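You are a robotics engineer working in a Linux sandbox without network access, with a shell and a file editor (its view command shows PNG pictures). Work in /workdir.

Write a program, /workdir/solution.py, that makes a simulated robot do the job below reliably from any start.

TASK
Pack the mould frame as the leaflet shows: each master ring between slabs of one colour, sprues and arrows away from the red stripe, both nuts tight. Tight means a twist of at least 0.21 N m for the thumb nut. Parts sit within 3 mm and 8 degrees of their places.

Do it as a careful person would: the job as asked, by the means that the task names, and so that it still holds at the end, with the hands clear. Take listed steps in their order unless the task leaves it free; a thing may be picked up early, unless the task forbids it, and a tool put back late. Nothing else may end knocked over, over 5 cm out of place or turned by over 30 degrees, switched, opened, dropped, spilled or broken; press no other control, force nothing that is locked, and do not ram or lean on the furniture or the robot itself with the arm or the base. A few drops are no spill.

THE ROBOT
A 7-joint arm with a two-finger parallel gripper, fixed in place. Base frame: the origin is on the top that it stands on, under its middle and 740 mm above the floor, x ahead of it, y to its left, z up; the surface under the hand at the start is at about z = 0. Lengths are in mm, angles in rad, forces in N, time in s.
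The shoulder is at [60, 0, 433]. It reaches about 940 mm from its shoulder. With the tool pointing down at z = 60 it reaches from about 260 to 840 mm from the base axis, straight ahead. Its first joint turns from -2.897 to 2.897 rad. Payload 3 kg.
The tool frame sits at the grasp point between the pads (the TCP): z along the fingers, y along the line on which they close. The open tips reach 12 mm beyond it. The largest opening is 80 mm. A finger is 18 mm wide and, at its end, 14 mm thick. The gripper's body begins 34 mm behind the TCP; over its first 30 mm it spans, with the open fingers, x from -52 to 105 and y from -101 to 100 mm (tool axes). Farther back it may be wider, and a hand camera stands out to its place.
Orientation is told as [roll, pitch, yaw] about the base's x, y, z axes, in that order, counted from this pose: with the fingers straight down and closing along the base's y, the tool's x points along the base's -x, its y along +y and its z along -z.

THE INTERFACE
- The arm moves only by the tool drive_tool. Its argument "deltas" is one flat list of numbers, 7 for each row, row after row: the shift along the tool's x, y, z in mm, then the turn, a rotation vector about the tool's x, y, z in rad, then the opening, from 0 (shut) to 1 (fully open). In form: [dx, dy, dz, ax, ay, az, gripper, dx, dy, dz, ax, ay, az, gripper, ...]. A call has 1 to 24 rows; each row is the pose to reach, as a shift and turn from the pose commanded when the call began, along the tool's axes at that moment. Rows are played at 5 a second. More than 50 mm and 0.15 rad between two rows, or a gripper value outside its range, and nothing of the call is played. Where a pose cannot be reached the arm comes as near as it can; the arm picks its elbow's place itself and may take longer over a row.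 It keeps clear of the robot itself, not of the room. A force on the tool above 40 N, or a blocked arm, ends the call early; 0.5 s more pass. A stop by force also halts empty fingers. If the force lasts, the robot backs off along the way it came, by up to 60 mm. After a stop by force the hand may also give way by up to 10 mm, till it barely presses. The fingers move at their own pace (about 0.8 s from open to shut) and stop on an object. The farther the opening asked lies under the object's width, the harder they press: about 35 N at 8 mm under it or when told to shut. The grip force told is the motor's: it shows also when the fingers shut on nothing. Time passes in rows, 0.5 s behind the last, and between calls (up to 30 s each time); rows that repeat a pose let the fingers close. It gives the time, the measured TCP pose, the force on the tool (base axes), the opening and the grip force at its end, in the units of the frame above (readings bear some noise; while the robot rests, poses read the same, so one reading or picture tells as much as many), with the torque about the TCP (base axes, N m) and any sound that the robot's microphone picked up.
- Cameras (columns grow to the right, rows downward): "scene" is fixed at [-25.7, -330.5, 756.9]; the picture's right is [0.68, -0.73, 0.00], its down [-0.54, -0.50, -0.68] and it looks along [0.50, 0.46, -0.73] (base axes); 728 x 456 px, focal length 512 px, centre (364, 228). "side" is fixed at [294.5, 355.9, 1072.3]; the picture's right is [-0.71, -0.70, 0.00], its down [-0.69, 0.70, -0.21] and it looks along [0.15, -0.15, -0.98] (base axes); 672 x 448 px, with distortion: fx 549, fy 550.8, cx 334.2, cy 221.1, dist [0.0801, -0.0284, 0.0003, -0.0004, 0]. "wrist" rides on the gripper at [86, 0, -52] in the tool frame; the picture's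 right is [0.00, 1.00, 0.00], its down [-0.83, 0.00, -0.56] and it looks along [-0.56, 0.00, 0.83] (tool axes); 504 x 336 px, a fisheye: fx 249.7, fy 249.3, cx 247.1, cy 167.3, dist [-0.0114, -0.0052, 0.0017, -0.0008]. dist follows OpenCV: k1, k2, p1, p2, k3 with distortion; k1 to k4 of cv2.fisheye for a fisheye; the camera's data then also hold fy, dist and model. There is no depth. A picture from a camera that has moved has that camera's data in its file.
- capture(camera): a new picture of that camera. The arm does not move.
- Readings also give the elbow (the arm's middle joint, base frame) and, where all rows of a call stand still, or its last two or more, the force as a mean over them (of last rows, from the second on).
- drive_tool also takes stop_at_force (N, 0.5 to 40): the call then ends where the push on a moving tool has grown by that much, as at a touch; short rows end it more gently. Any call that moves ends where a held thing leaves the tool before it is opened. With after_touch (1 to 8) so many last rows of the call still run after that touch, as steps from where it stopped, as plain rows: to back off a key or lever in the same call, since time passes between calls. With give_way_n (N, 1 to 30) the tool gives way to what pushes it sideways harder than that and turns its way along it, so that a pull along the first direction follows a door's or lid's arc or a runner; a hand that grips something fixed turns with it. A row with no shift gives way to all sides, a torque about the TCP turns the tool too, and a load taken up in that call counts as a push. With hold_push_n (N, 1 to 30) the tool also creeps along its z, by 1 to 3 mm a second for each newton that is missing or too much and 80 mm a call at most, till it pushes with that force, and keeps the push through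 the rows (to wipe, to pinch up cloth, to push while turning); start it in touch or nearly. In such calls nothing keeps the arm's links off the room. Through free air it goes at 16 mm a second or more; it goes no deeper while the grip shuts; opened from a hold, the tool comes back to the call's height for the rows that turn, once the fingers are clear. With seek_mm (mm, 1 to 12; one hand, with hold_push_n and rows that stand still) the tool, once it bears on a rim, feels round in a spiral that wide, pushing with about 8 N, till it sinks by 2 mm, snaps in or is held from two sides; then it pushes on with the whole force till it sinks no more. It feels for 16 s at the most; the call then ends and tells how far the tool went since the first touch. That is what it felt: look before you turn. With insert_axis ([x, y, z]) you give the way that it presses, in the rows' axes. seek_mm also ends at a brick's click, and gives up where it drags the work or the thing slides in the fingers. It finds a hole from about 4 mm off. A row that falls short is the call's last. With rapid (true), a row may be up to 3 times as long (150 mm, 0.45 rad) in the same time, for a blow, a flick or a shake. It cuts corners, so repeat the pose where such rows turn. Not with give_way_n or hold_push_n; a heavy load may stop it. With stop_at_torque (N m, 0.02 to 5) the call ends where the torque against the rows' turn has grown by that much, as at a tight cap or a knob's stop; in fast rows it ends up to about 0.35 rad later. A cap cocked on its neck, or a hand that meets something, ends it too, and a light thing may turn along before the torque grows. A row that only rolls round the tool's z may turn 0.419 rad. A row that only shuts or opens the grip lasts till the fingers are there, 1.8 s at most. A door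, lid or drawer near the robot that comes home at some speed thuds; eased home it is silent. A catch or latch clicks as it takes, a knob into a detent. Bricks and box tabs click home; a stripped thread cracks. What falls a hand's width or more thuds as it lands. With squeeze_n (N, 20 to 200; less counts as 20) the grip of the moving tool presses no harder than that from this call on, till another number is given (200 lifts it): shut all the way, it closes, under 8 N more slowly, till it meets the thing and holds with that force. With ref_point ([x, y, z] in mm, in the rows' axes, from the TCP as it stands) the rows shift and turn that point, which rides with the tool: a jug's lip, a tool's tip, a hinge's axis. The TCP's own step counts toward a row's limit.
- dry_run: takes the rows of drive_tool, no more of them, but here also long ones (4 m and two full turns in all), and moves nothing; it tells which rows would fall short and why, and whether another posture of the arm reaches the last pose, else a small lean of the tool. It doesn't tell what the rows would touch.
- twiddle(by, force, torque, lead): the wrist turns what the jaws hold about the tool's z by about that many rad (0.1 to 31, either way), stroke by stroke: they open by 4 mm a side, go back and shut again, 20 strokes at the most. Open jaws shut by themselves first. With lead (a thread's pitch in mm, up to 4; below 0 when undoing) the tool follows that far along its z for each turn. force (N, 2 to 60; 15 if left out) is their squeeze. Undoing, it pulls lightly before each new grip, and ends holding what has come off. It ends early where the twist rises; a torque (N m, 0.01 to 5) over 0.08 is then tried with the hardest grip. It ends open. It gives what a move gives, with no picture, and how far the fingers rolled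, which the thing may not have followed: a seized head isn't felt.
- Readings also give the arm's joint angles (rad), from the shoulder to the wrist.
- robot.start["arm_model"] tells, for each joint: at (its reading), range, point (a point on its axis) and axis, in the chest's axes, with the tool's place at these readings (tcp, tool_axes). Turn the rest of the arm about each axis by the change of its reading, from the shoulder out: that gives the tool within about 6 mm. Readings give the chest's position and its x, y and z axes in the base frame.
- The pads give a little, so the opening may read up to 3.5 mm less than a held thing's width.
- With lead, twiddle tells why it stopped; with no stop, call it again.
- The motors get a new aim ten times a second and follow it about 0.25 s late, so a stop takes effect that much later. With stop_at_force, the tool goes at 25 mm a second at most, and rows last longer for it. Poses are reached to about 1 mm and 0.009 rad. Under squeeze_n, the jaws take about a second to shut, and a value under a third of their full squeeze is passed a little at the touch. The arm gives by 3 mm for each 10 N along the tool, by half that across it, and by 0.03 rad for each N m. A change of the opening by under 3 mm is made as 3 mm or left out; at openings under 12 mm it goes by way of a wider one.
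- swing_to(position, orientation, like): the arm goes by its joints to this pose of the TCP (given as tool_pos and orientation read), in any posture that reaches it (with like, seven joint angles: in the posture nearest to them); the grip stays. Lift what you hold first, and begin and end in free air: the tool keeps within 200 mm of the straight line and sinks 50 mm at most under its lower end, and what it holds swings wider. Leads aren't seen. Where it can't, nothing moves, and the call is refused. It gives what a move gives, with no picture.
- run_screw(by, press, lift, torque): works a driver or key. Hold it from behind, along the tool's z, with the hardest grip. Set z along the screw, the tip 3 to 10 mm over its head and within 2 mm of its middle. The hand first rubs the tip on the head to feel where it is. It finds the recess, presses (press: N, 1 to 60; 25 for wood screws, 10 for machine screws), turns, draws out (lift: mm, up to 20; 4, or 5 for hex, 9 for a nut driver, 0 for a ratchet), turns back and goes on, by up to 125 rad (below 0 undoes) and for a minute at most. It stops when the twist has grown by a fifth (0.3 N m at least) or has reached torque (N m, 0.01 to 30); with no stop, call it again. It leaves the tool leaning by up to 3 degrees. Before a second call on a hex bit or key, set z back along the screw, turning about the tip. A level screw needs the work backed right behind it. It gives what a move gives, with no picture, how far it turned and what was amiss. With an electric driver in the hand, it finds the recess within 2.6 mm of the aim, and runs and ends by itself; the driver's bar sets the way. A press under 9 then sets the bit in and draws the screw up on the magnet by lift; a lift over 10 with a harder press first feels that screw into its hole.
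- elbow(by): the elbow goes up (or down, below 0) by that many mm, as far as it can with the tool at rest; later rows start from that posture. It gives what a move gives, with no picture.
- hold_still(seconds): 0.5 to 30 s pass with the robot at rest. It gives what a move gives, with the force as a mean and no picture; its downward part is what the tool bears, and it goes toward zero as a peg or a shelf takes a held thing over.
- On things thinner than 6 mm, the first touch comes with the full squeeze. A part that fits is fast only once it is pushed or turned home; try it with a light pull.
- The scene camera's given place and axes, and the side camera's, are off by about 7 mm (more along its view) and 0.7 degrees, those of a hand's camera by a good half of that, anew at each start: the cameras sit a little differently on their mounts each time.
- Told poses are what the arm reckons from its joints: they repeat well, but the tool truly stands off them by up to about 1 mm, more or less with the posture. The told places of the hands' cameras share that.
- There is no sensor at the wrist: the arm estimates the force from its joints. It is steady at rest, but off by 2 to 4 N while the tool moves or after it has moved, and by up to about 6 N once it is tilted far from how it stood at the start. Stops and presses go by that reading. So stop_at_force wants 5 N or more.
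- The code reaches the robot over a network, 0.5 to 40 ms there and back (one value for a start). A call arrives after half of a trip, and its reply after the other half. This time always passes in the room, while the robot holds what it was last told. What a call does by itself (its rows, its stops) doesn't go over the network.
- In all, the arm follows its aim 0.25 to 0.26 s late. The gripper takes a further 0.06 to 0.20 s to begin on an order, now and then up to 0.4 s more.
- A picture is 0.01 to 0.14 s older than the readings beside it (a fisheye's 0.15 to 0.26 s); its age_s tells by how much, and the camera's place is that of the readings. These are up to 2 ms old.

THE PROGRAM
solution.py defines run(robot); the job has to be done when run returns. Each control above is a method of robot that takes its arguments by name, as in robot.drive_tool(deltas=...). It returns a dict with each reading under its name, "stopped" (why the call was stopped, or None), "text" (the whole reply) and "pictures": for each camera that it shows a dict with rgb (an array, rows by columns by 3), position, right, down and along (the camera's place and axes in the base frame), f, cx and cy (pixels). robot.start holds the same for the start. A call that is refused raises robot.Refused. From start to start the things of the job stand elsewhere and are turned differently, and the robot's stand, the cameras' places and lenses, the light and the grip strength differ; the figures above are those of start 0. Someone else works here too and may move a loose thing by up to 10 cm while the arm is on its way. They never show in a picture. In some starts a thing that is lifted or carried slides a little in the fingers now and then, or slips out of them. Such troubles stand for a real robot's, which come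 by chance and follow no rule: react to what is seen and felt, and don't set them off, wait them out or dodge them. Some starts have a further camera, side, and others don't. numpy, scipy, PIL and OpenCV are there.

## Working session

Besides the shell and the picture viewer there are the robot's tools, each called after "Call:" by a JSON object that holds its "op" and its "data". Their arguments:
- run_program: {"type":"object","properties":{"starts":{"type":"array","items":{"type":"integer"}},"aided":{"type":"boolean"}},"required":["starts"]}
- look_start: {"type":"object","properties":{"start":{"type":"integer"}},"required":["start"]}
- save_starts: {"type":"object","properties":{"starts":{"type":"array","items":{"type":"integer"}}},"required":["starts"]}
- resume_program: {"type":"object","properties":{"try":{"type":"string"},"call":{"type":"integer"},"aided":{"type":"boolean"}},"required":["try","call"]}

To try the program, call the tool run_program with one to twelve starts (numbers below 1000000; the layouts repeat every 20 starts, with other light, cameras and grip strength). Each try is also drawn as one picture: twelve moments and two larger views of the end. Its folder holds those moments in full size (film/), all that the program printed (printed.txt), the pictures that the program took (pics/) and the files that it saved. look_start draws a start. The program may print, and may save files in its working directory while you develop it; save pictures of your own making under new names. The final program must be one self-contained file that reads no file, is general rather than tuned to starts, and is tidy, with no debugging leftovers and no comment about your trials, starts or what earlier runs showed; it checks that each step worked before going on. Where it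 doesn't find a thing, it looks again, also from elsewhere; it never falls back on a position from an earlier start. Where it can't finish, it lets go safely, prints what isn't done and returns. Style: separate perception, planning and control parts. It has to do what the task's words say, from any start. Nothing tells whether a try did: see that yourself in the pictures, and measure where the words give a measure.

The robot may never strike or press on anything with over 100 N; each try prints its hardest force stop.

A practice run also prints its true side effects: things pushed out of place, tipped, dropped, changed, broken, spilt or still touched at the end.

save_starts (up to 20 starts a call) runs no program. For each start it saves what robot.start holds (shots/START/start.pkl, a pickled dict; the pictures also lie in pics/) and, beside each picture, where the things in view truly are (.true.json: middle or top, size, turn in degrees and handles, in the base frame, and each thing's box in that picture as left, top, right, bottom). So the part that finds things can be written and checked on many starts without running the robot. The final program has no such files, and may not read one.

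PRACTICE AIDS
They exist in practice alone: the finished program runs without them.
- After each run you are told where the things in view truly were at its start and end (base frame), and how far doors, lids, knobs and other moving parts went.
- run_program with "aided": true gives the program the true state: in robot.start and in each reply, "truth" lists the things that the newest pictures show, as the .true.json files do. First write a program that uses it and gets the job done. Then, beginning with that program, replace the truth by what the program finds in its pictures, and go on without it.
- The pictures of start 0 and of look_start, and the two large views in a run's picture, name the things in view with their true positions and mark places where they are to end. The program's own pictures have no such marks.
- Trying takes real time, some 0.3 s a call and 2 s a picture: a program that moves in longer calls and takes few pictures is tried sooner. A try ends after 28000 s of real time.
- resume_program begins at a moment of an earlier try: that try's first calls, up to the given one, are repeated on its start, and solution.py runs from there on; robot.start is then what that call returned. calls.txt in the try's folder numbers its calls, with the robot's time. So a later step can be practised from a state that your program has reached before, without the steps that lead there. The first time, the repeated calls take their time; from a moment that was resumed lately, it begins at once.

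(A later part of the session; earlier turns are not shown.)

```bash
cd /workdir && cat src/20_perception.py
```

```text
# ======================================================================================
# Perception
# ======================================================================================

# Tints as (log R/G, log B/G) counted from the bench's wood.
TINTS = {"wood": (0, 0), "grey": (-0.16, 0.24), "pink": (0.32, 0.47), "orange": (0.2, -0.11),
         "blue": (-0.54, 0.51), "brass": (0.08, -0.4), "red": (0.65, 0.2)}


class Mount:
    """Where the hand camera sits on the tool, and how far off the told place it truly is."""

    def __init__(self):
        self.pairs = []
        self.correction = np.eye(4)
        self.on_tool, self.bias = np.eye(4), np.zeros(3)

    def note(self, tool, camera):
        """Takes a told tool pose and camera pose; they differ by the mount and a steady bias."""
        self.pairs.append((tool, camera))
        rows = [np.c_[t[:3, :3], np.eye(3)] for t, _ in self.pairs] + [np.c_[np.zeros((3, 3)), np.diag([0.1, 0.1, 9])]]
        gaps = [c[:3, 3] - t[:3, 3] for t, c in self.pairs] + [np.zeros(3)]
        found = np.linalg.lstsq(np.vstack(rows), np.hstack(gaps), rcond=None)[0]
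        axes = Rotation.from_matrix([t[:3, :3].T @ c[:3, :3] for t, c in self.pairs]).mean()
        self.on_tool, self.bias = rigid(axes.as_matrix(), found[:3]), found[3:]


class View:
    """One picture with its camera. A hand camera's view has a mount and the grip's opening."""

    def __init__(self, picture, mount=None, opening=80.0):
        self.lens, self.mount, self.opening = picture, mount, opening
        axes = Rotation.from_matrix(np.array([picture[k] for k in ("right", "down", "along")]).T)
        self.told = rigid(axes.as_matrix(), picture["position"])
        self.image = cv2.GaussianBlur(np.asarray(picture["rgb"], np.float32), (0, 0), 0.7)
        self._colours = self._slopes = None

    @property
    def tool(self):
        return pose(*-self.mount.bias) @ self.told @ inverse(self.mount.on_tool)

    @property
    def camera(self):
        return pose(*-self.mount.bias) @ self.told @ self.mount.correction if self.mount else self.told

    def pixels(self, local):
        """Pixels of points given in the camera's frame."""
        lens = self.lens
        x, y, z = local[..., 0], local[..., 1], np.maximum(local[..., 2], 1e-3)
        k = lens.get("dist", np.zeros(5))
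        if lens.get("model") == "fisheye":
            r = np.hypot(x, y) + 1e-9
            a = np.arctan2(r, z)
            scale = a * np.polyval([*k[3::-1], 1], a * a) / r
            x, y = x * scale, y * scale
        else:
            x, y = np.clip(x / z, -9, 9), np.clip(y / z, -9, 9)
            rr = np.minimum(x * x + y * y, 1.5)
            scale = np.polyval([k[4], k[1], k[0], 1], rr)
            x, y = (x * scale + 2 * k[2] * x * y + k[3] * (rr + 2 * x * x),
                    y * scale + 2 * k[3] * x * y + k[2] * (rr + 2 * y * y))
        return np.stack([lens["f"] * x + lens["cx"], lens.get("fy", lens["f"]) * y + lens["cy"]], axis=-1)

    def project(self, points):
        return self.pixels(carry(inverse(self.camera), points))

    def shows(self, points):
        """Which points lie in the picture and not behind the hand."""
        u, v = np.moveaxis(self.project(points), -1, 0)
        rows, columns = self.image.shape[:2]
        seen = (u > 3) & (u < columns - 4) & (v > 3) & (v < rows - 4)
        if self.mount:
            seen &= np.hypot(u - self.lens["cx"], v - self.lens["cy"]) < 1.07 * self.lens["f"]
            to_tool = inverse(self.tool)
            eye = (to_tool @ self.camera)[:3, 3]
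            rays = carry(to_tool, points) - eye + 1e-9
            for low, high in finger_boxes(self.opening - 1) + [((-30, -101, -90), (24, 101, -35))]:
                a, b = (low - eye) / rays, (high - eye) / rays
                enter, leave = np.minimum(a, b).max(axis=-1), np.maximum(a, b).min(axis=-1)
                seen &= ~((enter < leave) & (enter < 1) & (leave > 0))
        return seen

    @property
    def colours(self):
        """For each colour's name, how surely each pixel has it."""
        if self._colours is None:
            level = np.log(self.image + 4)
            tint = np.dstack([level[..., 0] - level[..., 1], level[..., 2] - level[..., 1]])
            wood, sample = np.array([0.18, -0.27]), tint[::4, ::4].reshape(-1, 2)
            for width in (0.16, 0.1, 0.07, 0.05):
                near = sample[np.linalg.norm(sample - wood, axis=1) < width]
                wood = np.median(near, axis=0) if len(near) > 200 else wood
            misfit = np.array([np.linalg.norm(tint - wood - t, axis=-1) for t in TINTS.values()], np.float32)
            weight = np.exp((misfit.min(axis=0) - misfit) / 0.04)
            self._colours = dict(zip(TINTS, weight / weight.sum(axis=0)))
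            greyness = (tint - wood) @ TINTS["grey"] / np.dot(TINTS["grey"], TINTS["grey"])
            plain = self._colours["wood"] + self._colours["grey"]
            self._colours["paper"] = (plain * np.clip(4 * greyness - 0.5, 0, 1)).astype(np.float32)
        return self._colours

    @property
    def slopes(self):
        """The colour gradient's products xx, xy and yy."""
        if self._slopes is None:
            gx, gy = (cv2.Sobel(self.image, cv2.CV_32F, *way, scale=1 / 8) for way in ((1, 0), (0, 1)))
            products = np.dstack([(gx * gx).sum(axis=2), (gx * gy).sum(axis=2), (gy * gy).sum(axis=2)])
            self._slopes = cv2.GaussianBlur(products, (0, 0), 0.8)
        return self._slopes


def sample(image, pixels, how=cv2.INTER_LINEAR):
    """The image at a two-dimensional array of pixels."""
    pixels = pixels.astype(np.float32)
    return cv2.remap(image, pixels[..., 0], pixels[..., 1], how)


class Thing:
    """A part at a pose. `support` is the share of its edges that the last picture confirmed."""

    def __init__(self, model, place, support=0.0):
        self.model, self.pose, self.support = model, place, support

    @property
    def points(self):
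        return carry(self.pose, self.model.points)

    def plan_distance(self, points):
        return self.model.plan_distance(carry(inverse(self.pose), points))

    def gap(self, points):
        """How far points lie, seen from above, outside the box round the thing."""
        return box_distance(carry(inverse(self.pose), points)[..., :2], self.model.low[:2], self.model.high[:2])


def visible_edges(view, thing, others=()):
    """The thing's edges (own frame) that the view shows, with their pixels and normals there."""
    eye = view.camera[:3, 3]
    edges = thing.model.edges(carry(inverse(thing.pose), eye))
    edges = edges[view.shows(carry(thing.pose, edges[:, :3]))]
    for other in (thing, *others):
        if apart(other.pose, thing.pose) < other.model.radius + thing.model.radius + 60:
            back = inverse(other.pose)
            edges = edges[~other.model.hides(carry(back @ thing.pose, edges[:, :3]), carry(back, eye))]
    pixels = view.project(carry(thing.pose, edges[:, :3]))
    along = unit(view.project(carry(thing.pose, edges[:, :3] + 0.2 * edges[:, 3:])) - pixels)
    return edges[:, :3], pixels, along[:, ::-1] * [1, -1]


class Matches:
    """The picture's edges, to a fraction of a pixel, that lie within `reach` of a thing's."""

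    def __init__(self, view, thing, reach, others=()):
        points, pixels, normals = visible_edges(view, thing, others)
        self.view, self.expected = view, len(points)
        offsets, strength = self.search(view, pixels, normals, reach) if len(points) else np.zeros((2, 0))
        found = strength > 3.5
        self.points, self.normals = points[found], normals[found]
        self.pixels = (pixels + offsets[:, None] * normals)[found]
        self.weights = np.minimum(strength[found] / 14, 1)

    @staticmethod
    def search(view, pixels, normals, reach):
        steps = np.arange(-reach - 1, reach + 1.01, 0.5)
        lines = pixels[:, None] + steps[:, None] * normals[:, None]
        along = (normals[:, ::-1] * [1, -1])[:, None]
        profile = np.mean([sample(view.image, lines + k * along, cv2.INTER_CUBIC) for k in (-1.2, 0, 1.2)], axis=0)
        slope = np.linalg.norm(profile[:, 2:] - profile[:, :-2], axis=2)
        peaks = (slope[:, 1:-1] > slope[:, :-2]) & (slope[:, 1:-1] >= slope[:, 2:])
        merit = slope[:, 1:-1] * peaks * np.exp(-(steps[2:-2] / reach) ** 2)
        row, best = np.arange(len(pixels)), merit.argmax(axis=1) + 1
        a, b, c = (slope[row, best + k] for k in (-1, 0, 1))
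        offsets = steps[best + 1] + np.clip(0.25 * (a - c) / np.minimum(a - 2 * b + c, -1e-6), -0.5, 0.5)
        return offsets, b * peaks.any(axis=1)

    def errors(self, in_camera):
        """Pixel errors if the thing has this pose in the camera's frame."""
        return ((self.view.pixels(carry(in_camera, self.points)) - self.pixels) * self.normals).sum(axis=1)

    def support(self, place):
        close = np.abs(self.errors(inverse(self.view.camera) @ place)) < 0.8
        return np.sqrt(self.weights[close]).sum() / max(self.expected, 20)


def solve(errors, weights, start, spread, scale):
    """Robust least squares. `spread` is each unknown's likely size; 0 holds it fixed."""
    x, free = start.copy(), np.flatnonzero(spread)
    spread = np.asarray(spread, float)[free]
    for _ in range(3):
        now = errors(x)
        slopes = np.array([(errors(x + 1e-4 * np.eye(len(x))[k]) - now) * 1e4 for k in free]).T
        change = np.zeros(len(free))
        for _ in range(4):
            trust = weights / (1 + ((now + slopes @ change) / scale) ** 2) / 0.6 ** 2
            change = -np.linalg.solve(slopes.T @ (trust[:, None] * slopes) + np.diag(spread ** -2),
                                      slopes.T @ (trust * now) + x[free] / spread ** 2)
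        x[free] += change
    return x


LYING = (20, 20, 0, 0, 0, 0.5)


def refine(view, thing, spread=LYING, others=(), reaches=(3, 2, 1.5), pivot=None):
    """Fits a thing to the picture's edges. `spread` is told along the axes of the pose `pivot`."""
    pivot = thing.pose if pivot is None else pivot
    before, after = inverse(view.camera) @ pivot, inverse(pivot) @ thing.pose
    step, place = np.zeros(6), thing.pose
    spread = np.multiply(spread, [1, 1, 1, 1, 1, thing.model.period > 0])
    for reach in reaches:
        matches = Matches(view, Thing(thing.model, place), reach, others)
        if len(matches.points) < 8:
            return Thing(thing.model, thing.pose)
        step = solve(lambda s: matches.errors(before @ motion(s) @ after), matches.weights, step, spread, reach / 4)
        place = pivot @ motion(step) @ after
    return Thing(thing.model, place, matches.support(place))


def best_of(view, thing, places, others=()):
    """Of poses near the thing's, the one whose edges lie best on the picture's."""
    points, _, normals = visible_edges(view, thing, others)
    if len(points) < 8:
        return thing
    every = len(points) // 130 + 1
    points, (nx, ny) = points[::every], normals[::every].T
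    frames = inverse(view.camera) @ np.array(places)
    local = np.einsum("kij,nj->kni", frames[:, :3, :3], points) + frames[:, None, :3, 3]
    xx, xy, yy = np.moveaxis(sample(view.slopes, view.pixels(local)), -1, 0)
    across = np.maximum(nx * nx * xx + 2 * nx * ny * xy + ny * ny * yy, 0)
    slope = np.maximum(np.sqrt(across) - np.sqrt(np.maximum(xx + yy - across, 0)), 0)
    return Thing(thing.model, places[int((slope / (slope + 8)).sum(axis=1).argmax())])


def locate(view, thing, within=4.0, turned=0.06, others=(), spread=LYING):
    """Finds a thing that lies near a guessed pose."""
    grain = max(1.6 * np.linalg.norm(view.camera[:3, 3] - thing.pose[:3, 3]) / view.lens["f"], within / 8)
    shifts = np.linspace(-within, within, 2 * int(np.ceil(within / grain)) + 1)
    count = int(np.ceil(turned * thing.model.radius / grain / 1.5)) if thing.model.period else 0
    yaws = np.linspace(-turned, turned, 2 * count + 1) if count else [0]
    places = [thing.pose @ pose(x, y, 0, yaw) for x, y, yaw in itertools.product(shifts, shifts, yaws)]
    return refine(view, best_of(view, thing, places, others), spread, others)


def grid(radius, cell, z=0.0):
    steps = np.arange(-int(radius / cell), int(radius / cell) + 1) * cell
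    x, y = np.meshgrid(steps, steps)
    return np.dstack([x, y, np.full(x.shape, z)])


def colour_plan(model, points):
    """For each colour, which points (own frame) have it when the part is seen from above."""
    plan = {}
    for body in model.bodies:
        plan[body.colour] = plan.get(body.colour, False) | (body.plan_distance(points) < 0)
    for shape, colour in model.paint:
        plan[colour] = shape.distance(points) < 0
    return plan


def guesses(view, model, middle, radius, count, known=(), foot=0.0):
    """Poses round `middle` at which the picture has the part's colours, the best first."""
    cell = float(np.clip(model.radius / 30, 1.2, 3))
    ground = grid(radius + model.radius, cell, foot + model.level) + [*middle[:2], 0]
    pixels, seen = view.project(ground), view.shows(ground)
    patch = grid(model.radius + 10, cell)
    maps = {colour: sample(view.colours[colour], pixels) * seen for colour in colour_plan(model, patch)}
    period = np.pi if model in SLABS else model.period
    yaws = np.arange(0, period, 4 * cell / model.radius) if period else [0.0]
    merit, turns = np.full(seen.shape, -1, np.float32), np.zeros(seen.shape)
    for yaw in yaws:
        points = carry(pose(yaw=-yaw), patch)
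        gap = model.plan_distance(points)
        around = (gap > 3) & (gap < 10)
        scores = [cv2.filter2D(maps[colour], -1, (area / area.sum() - around / around.sum()).astype(np.float32),
                               borderType=cv2.BORDER_CONSTANT) for colour, area in colour_plan(model, points).items()]
        score = (np.mean(scores, axis=0) + np.min(scores, axis=0)) / 2
        turns[score > merit] = yaw
        merit = np.maximum(merit, score)
    for thing in known:
        merit[(thing.plan_distance(ground) < 3) | (np.linalg.norm(ground[..., :2] - thing.pose[:2, 3], axis=-1) < 20)] = -1
    merit[np.linalg.norm(ground[..., :2] - middle[:2], axis=-1) > radius] = -1
    found = []
    while len(found) < count and merit.max() > 0.2:
        best = np.unravel_index(merit.argmax(), merit.shape)
        found.append(pose(*ground[best][:2], foot, turns[best]))
        merit[np.linalg.norm(ground - ground[best], axis=-1) < 1.7 * model.high[:2].min()] = -1
    return found


def colour_match(view, thing):
    """How well the thing has its colours and differs from what is round it (0 to 1)."""
    model = thing.model
    plan = grid(model.radius + 10, max(1.0, model.radius / 30), model.level).reshape(-1, 3)
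    gap = model.plan_distance(plan)
    areas = {colour: [plan[shape.distance(plan) < -1]] for shape, colour in model.paint}
    for body in model.bodies:
        areas.setdefault(body.colour, []).append(body.spots())

    def share(colour, points, least):
        points = carry(thing.pose, points)
        seen = view.shows(points)
        return sample(view.colours[colour], view.project(points[seen])[None]).mean() if seen.mean() > least else 0.0

    around = plan[(gap > 4) & (gap < 10)]
    return np.mean([share(colour, np.vstack(spots), 0.4) - share(colour, around, 0) for colour, spots in areas.items()])


def is_there(view, thing):
    colour = colour_match(view, thing)
    return colour > 0.25 and thing.support > 0.4 and thing.support + colour / 2 > 0.88


def look_alikes(model):
    """The models, with their turns, that colours alone don't tell from this one."""
    if model in SLABS:
        return [(slab, yaw) for slab in SLABS if slab.bodies is model.bodies for yaw in (0, np.pi)]
    return [(model, 0)]


def detect(view, model, middle, radius, count=1, known=()):
    """The parts that look like this kind round `middle`, but for known ones; the surest first."""
    found = []
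    for guess in guesses(view, model, middle, radius, count + 2, known):
        fits = [locate(view, Thing(m, guess @ pose(yaw=yaw)), 6, 5 / m.radius) for m, yaw in look_alikes(model)]
        best = max(fits, key=lambda thing: thing.support)
        if is_there(view, best) and all(apart(best.pose, t.pose) > 10 for t in found):
            found.append(best)
    return sorted(found, key=lambda thing: -thing.support)


def calibrate(mount, views, things):
    """Corrects the hand camera's mount and the things' poses so that all views agree."""
    spread = [4, 4, 4, 0.01, 0.01, 0.01] + [20, 20, 0.3, 0, 0, 0.3] * len(things)
    spread += [0.2, 0.2, 0.2, 0, 0, 0] * len(views)
    start, steps = [thing.pose for thing in things], np.zeros(len(spread))
    told = [view.camera @ inverse(mount.correction) for view in views]
    for within in (6, 2):
        sights = []
        for (v, view), (t, thing) in itertools.product(enumerate(views), enumerate(things)):
            seen = locate(view, thing, within, 0.015, spread=(5, 5, 3, 0.01, 0.01, 0.02))
            if seen.support > 0.4:
                sights.append((v, t, Matches(view, seen, 1.5)))
        if not sights:
            return np.inf

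        def errors(x):
            frames = [motion(step) for step in x.reshape(-1, 6)]
            eyes = [inverse(jitter @ camera @ frames[0]) for jitter, camera in zip(frames[1 + len(things):], told)]
            return np.hstack([matches.errors(eyes[v] @ start[t] @ frames[1 + t]) for v, t, matches in sights])

        for scale in (3, 0.4):
            steps = solve(errors, np.hstack([matches.weights for _, _, matches in sights]), steps, spread, scale)
        mount.correction = motion(steps[:6])
        for t, thing in enumerate(things):
            thing.pose = start[t] @ motion(steps[6 + 6 * t:12 + 6 * t])
    return float(np.median(np.abs(errors(steps))))
```

```bash
cd /workdir && cat src/30_planning.py src/40_control.py
```

```text
# ======================================================================================
# Planning
# ======================================================================================

DOWN = turn(y=np.pi)                          # the tool's axes with the fingers straight down


class Reach:
    """Which tool poses the arm can take, and at which joint angles."""

    def __init__(self, start):
        model, chest = start["arm_model"], np.array(start["chest position"])
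        self.points, self.axes = model["point"] + chest, unit(np.array(model["axis"]))
        self.angles = np.array(model["at"])
        self.tool = rigid(Rotation.from_matrix(np.transpose(model["tool_axes"])).as_matrix(), model["tcp"] + chest)
        self.shoulder, elbow, wrist = self.points[[1, 3, 5]]
        self.stretch = np.linalg.norm(elbow - self.shoulder) + np.linalg.norm(wrist - elbow)
        x, y, z = carry(inverse(self.tool), wrist)
        self.crank, self.hand = np.hypot(x, y), -z
        self.roll_middle, self.roll_half = -np.mean(model["range"][6]), np.ptp(model["range"][6]) / 2

    def radius(self, point):
        return np.linalg.norm(point[:2] - self.shoulder[:2])

    def bearing(self, point):
        return np.arctan2(point[1] - self.shoulder[1], point[0] - self.shoulder[0])

    def roll(self, tool):
        """How far the last joint is from the middle of its range."""
        return wrap(yaw_of(tool) - self.bearing(carry(tool, (0, 0, -self.hand))) - self.roll_middle)

    def slack(self, tool):
        """The room that is left to the nearest limit; below 0 the pose is out of reach."""
        x, y, z = carry(inverse(tool), self.shoulder) + [0, 0, self.hand]
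        span = np.hypot(np.hypot(x, y) - self.crank, z)
        off_column = self.radius(carry(tool, (0, 0, -self.hand))) - 225
        return min(self.stretch - 3 - span, span - 222, off_column, 100 * (self.roll_half - 0.12 - abs(self.roll(tool))))

    def tool_at(self, angles):
        frame = np.eye(4)
        turns = Rotation.from_rotvec(self.axes * (angles - self.angles)[:, None]).as_matrix()
        for axes, point in zip(turns, self.points):
            frame = frame @ rigid(axes, point - axes @ point)
        return frame @ self.tool

    def posture(self, tool, like=None):
        """The joint angles for a tool pose: near the given ones, else with the elbow upright."""
        if like is None:
            like = np.array([self.bearing(tool[:, 3]), 0.7, 0, 2.0, 0, 0.4, -self.roll(tool) - self.roll_middle])
        angles, scale, twists = like.copy(), np.array([1, 1, 1, 300, 300, 300]), [2, 4]
        for _ in range(12):
            back = inverse(self.tool_at(angles))
            slopes = np.array([scale * step_of(back @ self.tool_at(angles + d)) * 1e3 for d in np.eye(7) / 1e3]).T
            gaps = np.r_[scale * step_of(back @ tool), 30 * (like - angles)[twists]]
            change = np.linalg.lstsq(np.vstack([slopes, 30 * np.eye(7)[twists]]), gaps, rcond=None)[0]
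            angles += change * 0.4 / max(0.4, np.abs(change).max())
        return angles


def clearance(tool, opening, obstacles):
    """The least distance of the hand from the obstacles' points."""
    points = carry(inverse(tool), obstacles)
    points = points[np.abs(points[:, :2]).max(axis=1) < 140]
    return min(box_distance(points, *box).min(initial=30) for box in finger_boxes(opening) + HAND_BOXES)


def lowest(tool, boxes):
    corners = [corner for low, high in boxes for corner in itertools.product(*zip(low, high))]
    return carry(tool, corners)[:, 2].min()


class Grasp:
    """The tool's pose in a part's frame, with the width between the pads."""

    def __init__(self, x, y, tips, yaw, lean, width, cost=0.0):
        height = tips + TIP * np.cos(lean) + 9 * abs(np.sin(lean))
        self.tool = pose(x, y, height, yaw) @ DOWN @ turn(y=lean)
        self.width, self.cost = width, cost + 12 * abs(lean)
        self.opening = min(80.0, width + 10)


ACROSS, ALONG, ALL_ROUND = (np.pi / 2, -np.pi / 2), (0, np.pi), np.radians(np.arange(0, 360, 15))


def fitting_grasps(model):
    """The grasps with which a part can be put in its place."""
    if model is PIN:
        return [Grasp(0, 0, 20, yaw, lean, 7.5) for yaw in ALL_ROUND for lean in np.radians(np.arange(-24, 25, 6))]
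    if model is NUT:
        return [Grasp(0, 0, 4, yaw, 0, 29.5) for yaw in ALL_ROUND]
    if model is FRAME:
        return [Grasp(0, 0, 5.5, yaw, 0, 69.8) for yaw in ACROSS]
    if model is PLATE:
        return [Grasp(0, 0, 9, yaw, 0, 60) for yaw in ACROSS]
    if model is RING:
        return [Grasp(0, 0, 3.2, yaw + skew, 0, 22.2, 4 * abs(skew)) for yaw in ACROSS for skew in (-0.6, -0.3, 0, 0.3, 0.6)]
    return [Grasp(0, 0, 4.5, yaw, 0, 44.9) for yaw in ACROSS] + [Grasp(0, 0, 4.5, yaw, 0, 60.8, 2) for yaw in ALONG]


def fetching_grasps(model):
    """The grasps with which a part can be shifted to where it is easier to take."""
    leans = np.radians(np.arange(-12, 37, 4))
    if model is FRAME:
        bars = [(0, y, 69.8, abs(y) / 3) for y in (-18, -9, 0, 9, 18)]
        bars += [(-29, 0, 11.8, 2), (29, 0, 11.8, 2), (-96, 0, 30, 6), (96, 0, 30, 6)]
        return [Grasp(x, y, 2.5, yaw, lean, width, cost) for x, y, width, cost in bars for yaw in ACROSS for lean in leans]
    if model in SLABS:
        holds = [(0, y, yaw, 44.9) for y in (-24, -12, 0, 12, 24) for yaw in ACROSS]
        holds += [(x, 0, yaw, 60.8) for x in (-17, -9, 0, 9, 17) for yaw in ALONG]
        return [Grasp(x, y, 2, yaw, lean, width, abs(x + y) / 6) for x, y, yaw, width in holds for lean in leans]
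    return fitting_grasps(model)


def equal_poses(model, place):
    """The poses in which the part looks as it does in this one."""
    return [place @ pose(yaw=yaw) for yaw in np.arange(0, 2 * np.pi - 0.01, model.period or np.pi / 12)]


class Step:
    """A part and its seat on the base plate. It is lined up `hover` over the seat and let go `short` of it."""

    def __init__(self, model, seat, hover, short):
        self.model, self.seat, self.hover, self.short = model, seat, hover, short


def packing_steps():
    first, second, top = BASE_TOP, BASE_TOP + LAYER, BASE_TOP + 2 * LAYER
    over_studs = STUD_TOP + 3
    return ([Step(PIN, pose(x, y, 5), 12, 0) for x, y in BUSHES]
            + [Step(FRAME, pose(z=first), over_studs - first, 0.5)]
            + [Step(bed, pose(x, 0, first), 15, 8.2) for bed, x in zip(BEDS, WINDOWS)]
            + [Step(RING, pose(x, CAVITY_Y, second - 4.5), 8, 2) for x in WINDOWS]
            + [Step(FRAME, pose(z=second), over_studs - second, 0.5)]
            + [Step(cover, pose(x, 0, second), 15, 8.2) for cover, x in zip(COVERS, WINDOWS)]
            + [Step(PLATE, pose(z=top), over_studs - top, 0.3)]
            + [Step(NUT, pose(x, y, top + PLATE_THICK), over_studs - top - PLATE_THICK, 7.6) for x, y in STUDS])


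class Planner:
    def __init__(self, reach):
        self.reach = reach

    def cost(self, tool, opening, obstacles):
        """How awkward a tool pose is; infinite where it is out of reach or would collide."""
        slack = min(self.reach.slack(tool), self.reach.slack(raised(tool, 40)))
        if slack < 0 or lowest(tool, HAND_BOXES) < 6:
            return np.inf
        room = clearance(tool, opening, obstacles)
        return np.inf if room < 0.2 else 30 / (slack + 5) + 12 / (room + 1)

    def ranked(self, grasps, part, obstacles):
        """The grasps that are possible, with their costs, the best first."""
        options = [(g.cost + self.cost(part.pose @ g.tool, g.opening, obstacles), g) for g in grasps]
        return sorted((option for option in options if option[0] < np.inf), key=lambda option: option[0])

    def grasp_to_fit(self, part, seat, obstacles):
        """The cost of the best grasp to bring a part to its seat, that grasp, and the part's pose there."""
        best = (np.inf, None, None)
        for taking, grasp in self.ranked(fitting_grasps(part.model), part, obstacles)[:10]:
            for place in equal_poses(part.model, seat):
                tool = place @ grasp.tool
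                off_front = abs(wrap(yaw_of(tool) - yaw_of(seat) - np.pi / 2))
                rolled = abs(self.reach.roll(tool) - self.reach.roll(part.pose @ grasp.tool))
                cost = taking + off_front + rolled / 3
                if cost < best[0]:
                    cost += self.cost(raised(tool, 10), grasp.width + 6, obstacles) / 2
                    best = min(best, (cost, grasp, place), key=lambda option: option[0])
        return best

    def grasp_to_fetch(self, part, seat, obstacles, area):
        """A grasp, and a free pose within the bench's area from which the part can be fitted; or None."""
        low = obstacles[obstacles[:, 2] < 60]
        grasps = [grasp for _, grasp in self.ranked(fetching_grasps(part.model), part, obstacles)[:12]]
        changes = itertools.product(grid(270, 18).reshape(-1, 3), (0, -0.8, 0.8, -1.6, 1.6))
        for shift, yaw in sorted(changes, key=lambda c: np.linalg.norm(c[0]) + 80 * abs(c[1])) if grasps else ():
            there = Thing(part.model, pose(*(part.pose[:3, 3] + shift)[:2], 0, yaw_of(part.pose) + yaw))
            within = cv2.pointPolygonTest(area, tuple(there.pose[:2, 3].tolist()), True) > 0
            if not (within and 290 < self.reach.radius(there.pose[:, 3]) < 740 and there.gap(low).min() > 12):
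                continue
            fit = [grasp for grasp in grasps if self.cost(there.pose @ grasp.tool, grasp.opening, obstacles) < 4]
            if fit and self.ranked(fitting_grasps(part.model), there, obstacles):
                grasp = self.grasp_to_fit(there, seat, obstacles)[1]
                if grasp and self.cost(there.pose @ grasp.tool, grasp.opening, obstacles) < 3:
                    return fit[0], there.pose
        return None

    def viewpoint(self, target, height, obstacles, yaw, avoid=()):
        """A tool pose, near this yaw, from which the hand camera sees a point well."""
        options = []
        for turned, slant, lift in itertools.product(ALL_ROUND - np.pi, (0.45, 0.3, 0.6, 0.1, 0.75, -0.1), (0, 50, 110)):
            ahead = (height + lift + 52 - target[2]) * np.tan(slant) - 86
            tool = pose(target[0], target[1], height + lift, yaw + turned) @ pose(-ahead) @ DOWN
            repeated = sum(abs(wrap(yaw_of(tool) - yaw_of(other))) < 0.9 for other in avoid)
            if self.reach.slack(tool) > 15:
                options.append((abs(turned) + 3 * abs(slant - 0.45) + lift / 40 + 5 * repeated, tool))
        for _, tool in sorted(options, key=lambda option: option[0]):
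            if clearance(tool, 80, obstacles) > 12:
                return tool
        return None

    def between(self, a, b, share):
        """A pose on the way from a to b that keeps the last joint within its range."""
        spin = wrap(yaw_of(b) - yaw_of(a))
        wanted = self.reach.roll(b) - self.reach.roll(a) + self.reach.bearing(b[:, 3]) - self.reach.bearing(a[:, 3])
        spin += 2 * np.pi * np.round((wanted - spin) / (2 * np.pi)) * (abs(spin) > 0.2)
        lean = step_of(inverse(pose(yaw=spin) @ a) @ b)[3:]
        axes = (pose(yaw=share * spin) @ a @ turn(*share * lean))[:3, :3]
        return rigid(axes, a[:3, 3] + share * (b[:3, 3] - a[:3, 3]))

    def swing(self, tool, angles, goal, obstacles):
        """Poses over the tool and over the goal between which the arm can go by its joints, and its last angles."""
        for height in range(100, 420, 40):
            ends = [at_height(end, max(end[2, 3], height)) for end in (tool, goal)]
            first, last = self.reach.posture(ends[0], angles), self.reach.posture(ends[1])
            way = [self.reach.tool_at(first + share * (last - first)) for share in np.linspace(0, 1, 25)[1:-1]]
            if all(lowest(p, finger_boxes(80) + HAND_BOXES) > 62 and clearance(p, 80, obstacles) > 12 for p in way):
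                return ends[0], ends[1], last
        return None

    def safe_height(self, tool, load, obstacles):
        """The least height at which the tool, and a load in the tool's frame, pass over this place."""
        height = 75.0
        if load:
            carried = Thing(load.model, tool @ load.pose)
            standing = obstacles[len(STAND):]
            under = standing[carried.gap(standing) < 22, 2].max(initial=16 if load.model.radius < 60 else 42)
            height = under + 8 + tool[2, 3] - carried.points[:, 2].min()
        while height < 330 and clearance(at_height(tool, height), 80, obstacles) < 8:
            height += 10
        return height

    def route(self, a, b, load, obstacles):
        """Waypoints from a to b that stay low but clear, and keep off the arm's column."""
        count = int(max(apart(a, b) / 30, abs(self.reach.roll(b) - self.reach.roll(a)) / 0.26)) + 1
        way = [self.between(a, b, k / count) for k in range(count + 1)]
        least = min(280.0, self.reach.radius(a[:, 3]), self.reach.radius(b[:, 3]))
        for tool in way:
            tool[:2, 3] += unit(tool[:2, 3] - self.reach.shoulder[:2]) * max(0, least - self.reach.radius(tool[:, 3]))
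        heights = [a[2, 3]] + [self.safe_height(tool, load, obstacles) for tool in way[1:-1]] + [b[2, 3]]
        return [at_height(tool, max(heights[max(k - 1, 0):k + 2])) for k, tool in enumerate(way)] + [b]


# ======================================================================================
# Control
# ======================================================================================

PITCH = 1.25                                  # of the studs' thread
TIGHT = 0.21                                  # N m


class Failure(Exception):
    """A step did not work."""


class Arm:
    """Moves the tool by absolute poses, and keeps track of the pose that is commanded."""

    def __init__(self, robot, planner):
        self.robot, self.planner, self.mount = robot, planner, Mount()
        self.read(robot.start)
        self.aim, self.opening = self.pose, self.width

    def read(self, reply):
        axes = Rotation.from_euler("xyz", reply["orientation"]).as_matrix() @ DOWN[:3, :3]
        self.pose, self.width = rigid(axes, reply["tool_pos"]), reply["grip_width"]
        self.force, self.torque = np.array(reply["wrist_force"]), np.array(reply["ft_torque"])
        self.angles = np.array(reply["joint angles"])

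    def view_of(self, picture):
        view = View(picture, self.mount, self.width)
        self.mount.note(self.pose, view.told)
        return view

    def look(self):
        return self.view_of(self.robot.capture(camera="wrist")["pictures"]["wrist"])

    def play(self, poses, **options):
        """Drives through the poses, one for each row."""
        first = 0
        while first < len(poses):
            batch = poses[first:first + 24]
            steps = [step_of(inverse(self.aim) @ p) for p in batch]
            count = max(1, len(list(itertools.takewhile(lambda step: np.linalg.norm(step[3:]) < 2.7, steps))))
            rows = [np.r_[step, np.clip(self.opening / 80, 0, 1)] for step in steps[:count]]
            reply = self.robot.drive_tool(deltas=np.ravel(rows).tolist(), **options)
            self.read(reply)
            if reply["stopped"] or "out of reach" in reply["text"]:
                self.aim = self.pose
                raise Failure(f"the arm did not get there ({reply['stopped'] or 'out of reach'})")
            self.aim, first = batch[count - 1], first + count

    def move(self, *waypoints, stride=40.0, settle=0, **options):
        """Goes through the waypoints by at most `stride` a row, then rests for `settle` rows."""
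        poses, at = [], self.aim
        for goal in waypoints:
            swing = 8 * np.linalg.norm(step_of(inverse(at) @ self.planner.between(at, goal, 1 / 8))[3:])
            count = int(np.ceil(max(np.linalg.norm(goal[:3, 3] - at[:3, 3]) / stride, swing / 0.135) - 1e-6))
            poses += [self.planner.between(at, goal, (k + 1) / count) for k in range(count)]
            at = goal
        self.play(poses + [at] * settle, **options)

    def swing(self, goal, posture):
        """Goes by the joints to a pose. Tells whether the arm found a way."""
        orientation = Rotation.from_matrix(goal[:3, :3] @ DOWN[:3, :3].T).as_euler("xyz")
        try:
            reply = self.robot.swing_to(position=goal[:3, 3].tolist(), orientation=orientation.tolist(), like=posture.tolist())
        except self.robot.Refused:
            log('swing refused', goal, posture)  # DBG
            return False
        self.read(reply)
        self.aim = self.pose if reply["stopped"] else goal
        if reply["stopped"]:
            raise Failure(f"the arm did not get there ({reply['stopped']})")
        return True

    def grip(self, opening):
        self.opening = opening
        self.play([self.aim] * 3)

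    def come_down_to(self, goal, size):
        """Comes to rest at the goal from just above it, again if a load of this size is not true to it."""
        for allowed in (0.3, 0.35, 0.4, 0.5, np.inf):
            self.move(raised(goal, 4), goal, settle=2)
            error = step_of(inverse(goal) @ self.pose)
            if np.hypot(*error[:2]) + 0.5 * size * abs(error[5]) < allowed:
                break
            if size * abs(error[5]) > 0.25:
                self.play([raised(goal, 4) @ turn(z=0.03 + allowed / 50)])

    def lag(self):
        """How far something holds the tool up over its commanded height."""
        return self.pose[2, 3] - self.aim[2, 3]

    def sink(self, goal):
        """Lowers the load to the goal, feeling round under a light push wherever it catches.

        Gives the height that is left.
        """
        for height in np.arange(0, self.aim[2, 3] - goal[2, 3] - 0.5, 2.0)[::-1]:
            level = raised(goal, height)
            self.play([level] * 2)
            for radius in (1.0, 1.6, 2.4):
                if self.lag() > 1:
                    log('caught', height, self.lag(), inverse(level) @ self.pose, self.force, self.torque)  # DBG
                    circle = [pose(radius * np.cos(a), radius * np.sin(a)) @ level for a in np.arange(10) * np.pi / 4]
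                    self.play(circle + [level] * 3)
            if self.lag() > 2:
                break
        return self.pose[2, 3] - goal[2, 3]

    def roll(self, angle):
        count = int(np.ceil(abs(angle) / 0.38))
        self.play([self.aim @ turn(z=angle * (k + 1) / count) for k in range(count)])

    def spin_down(self, strokes, stroke):
        """Runs a held nut down its thread in long strokes. Ends open, rolled half of the way back."""
        for k in range(strokes):
            if k:
                self.roll(-stroke / 2)
                self.opening = 0.0
                self.play([self.aim])
            self.roll(stroke)
            log('stroke', self.lag(), self.force, self.torque, self.width, self.angles)  # DBG
            self.opening = 38.0
            self.play([self.aim])
            self.play([raised(self.aim, -PITCH * stroke / (2 * np.pi) * bool(k))])
            self.roll(-stroke / 2)

    def tighten(self, most):
        """Twiddles a nut on by at most this angle. Tells whether it came to a stop."""
        reply = self.robot.twiddle(by=most, lead=PITCH, force=20, torque=1.6 * TIGHT)
        self.read(reply)
        self.aim, self.opening = self.pose, self.width
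        return reply["fingers rolled"] < most - 0.05

    def twist(self):
        """Twists a nut with the full grip and gives the torque that it bore, less that of the free hand."""
        def readings(count, angle):
            torques = []
            for _ in range(count):
                self.play([self.aim @ turn(z=angle)] * 2)
                torques.append(self.torque[2])
                log('twist', inverse(self.aim) @ self.pose, self.torque[2], self.width)  # DBG
            return torques

        self.roll(-np.pi / 3)
        free = readings(5, np.pi / 30)
        self.grip(0.0)
        loaded = readings(5, 0.05)
        self.grip(42.0)
        return np.mean(sorted(loaded)[-3:]) - np.mean(free)
```

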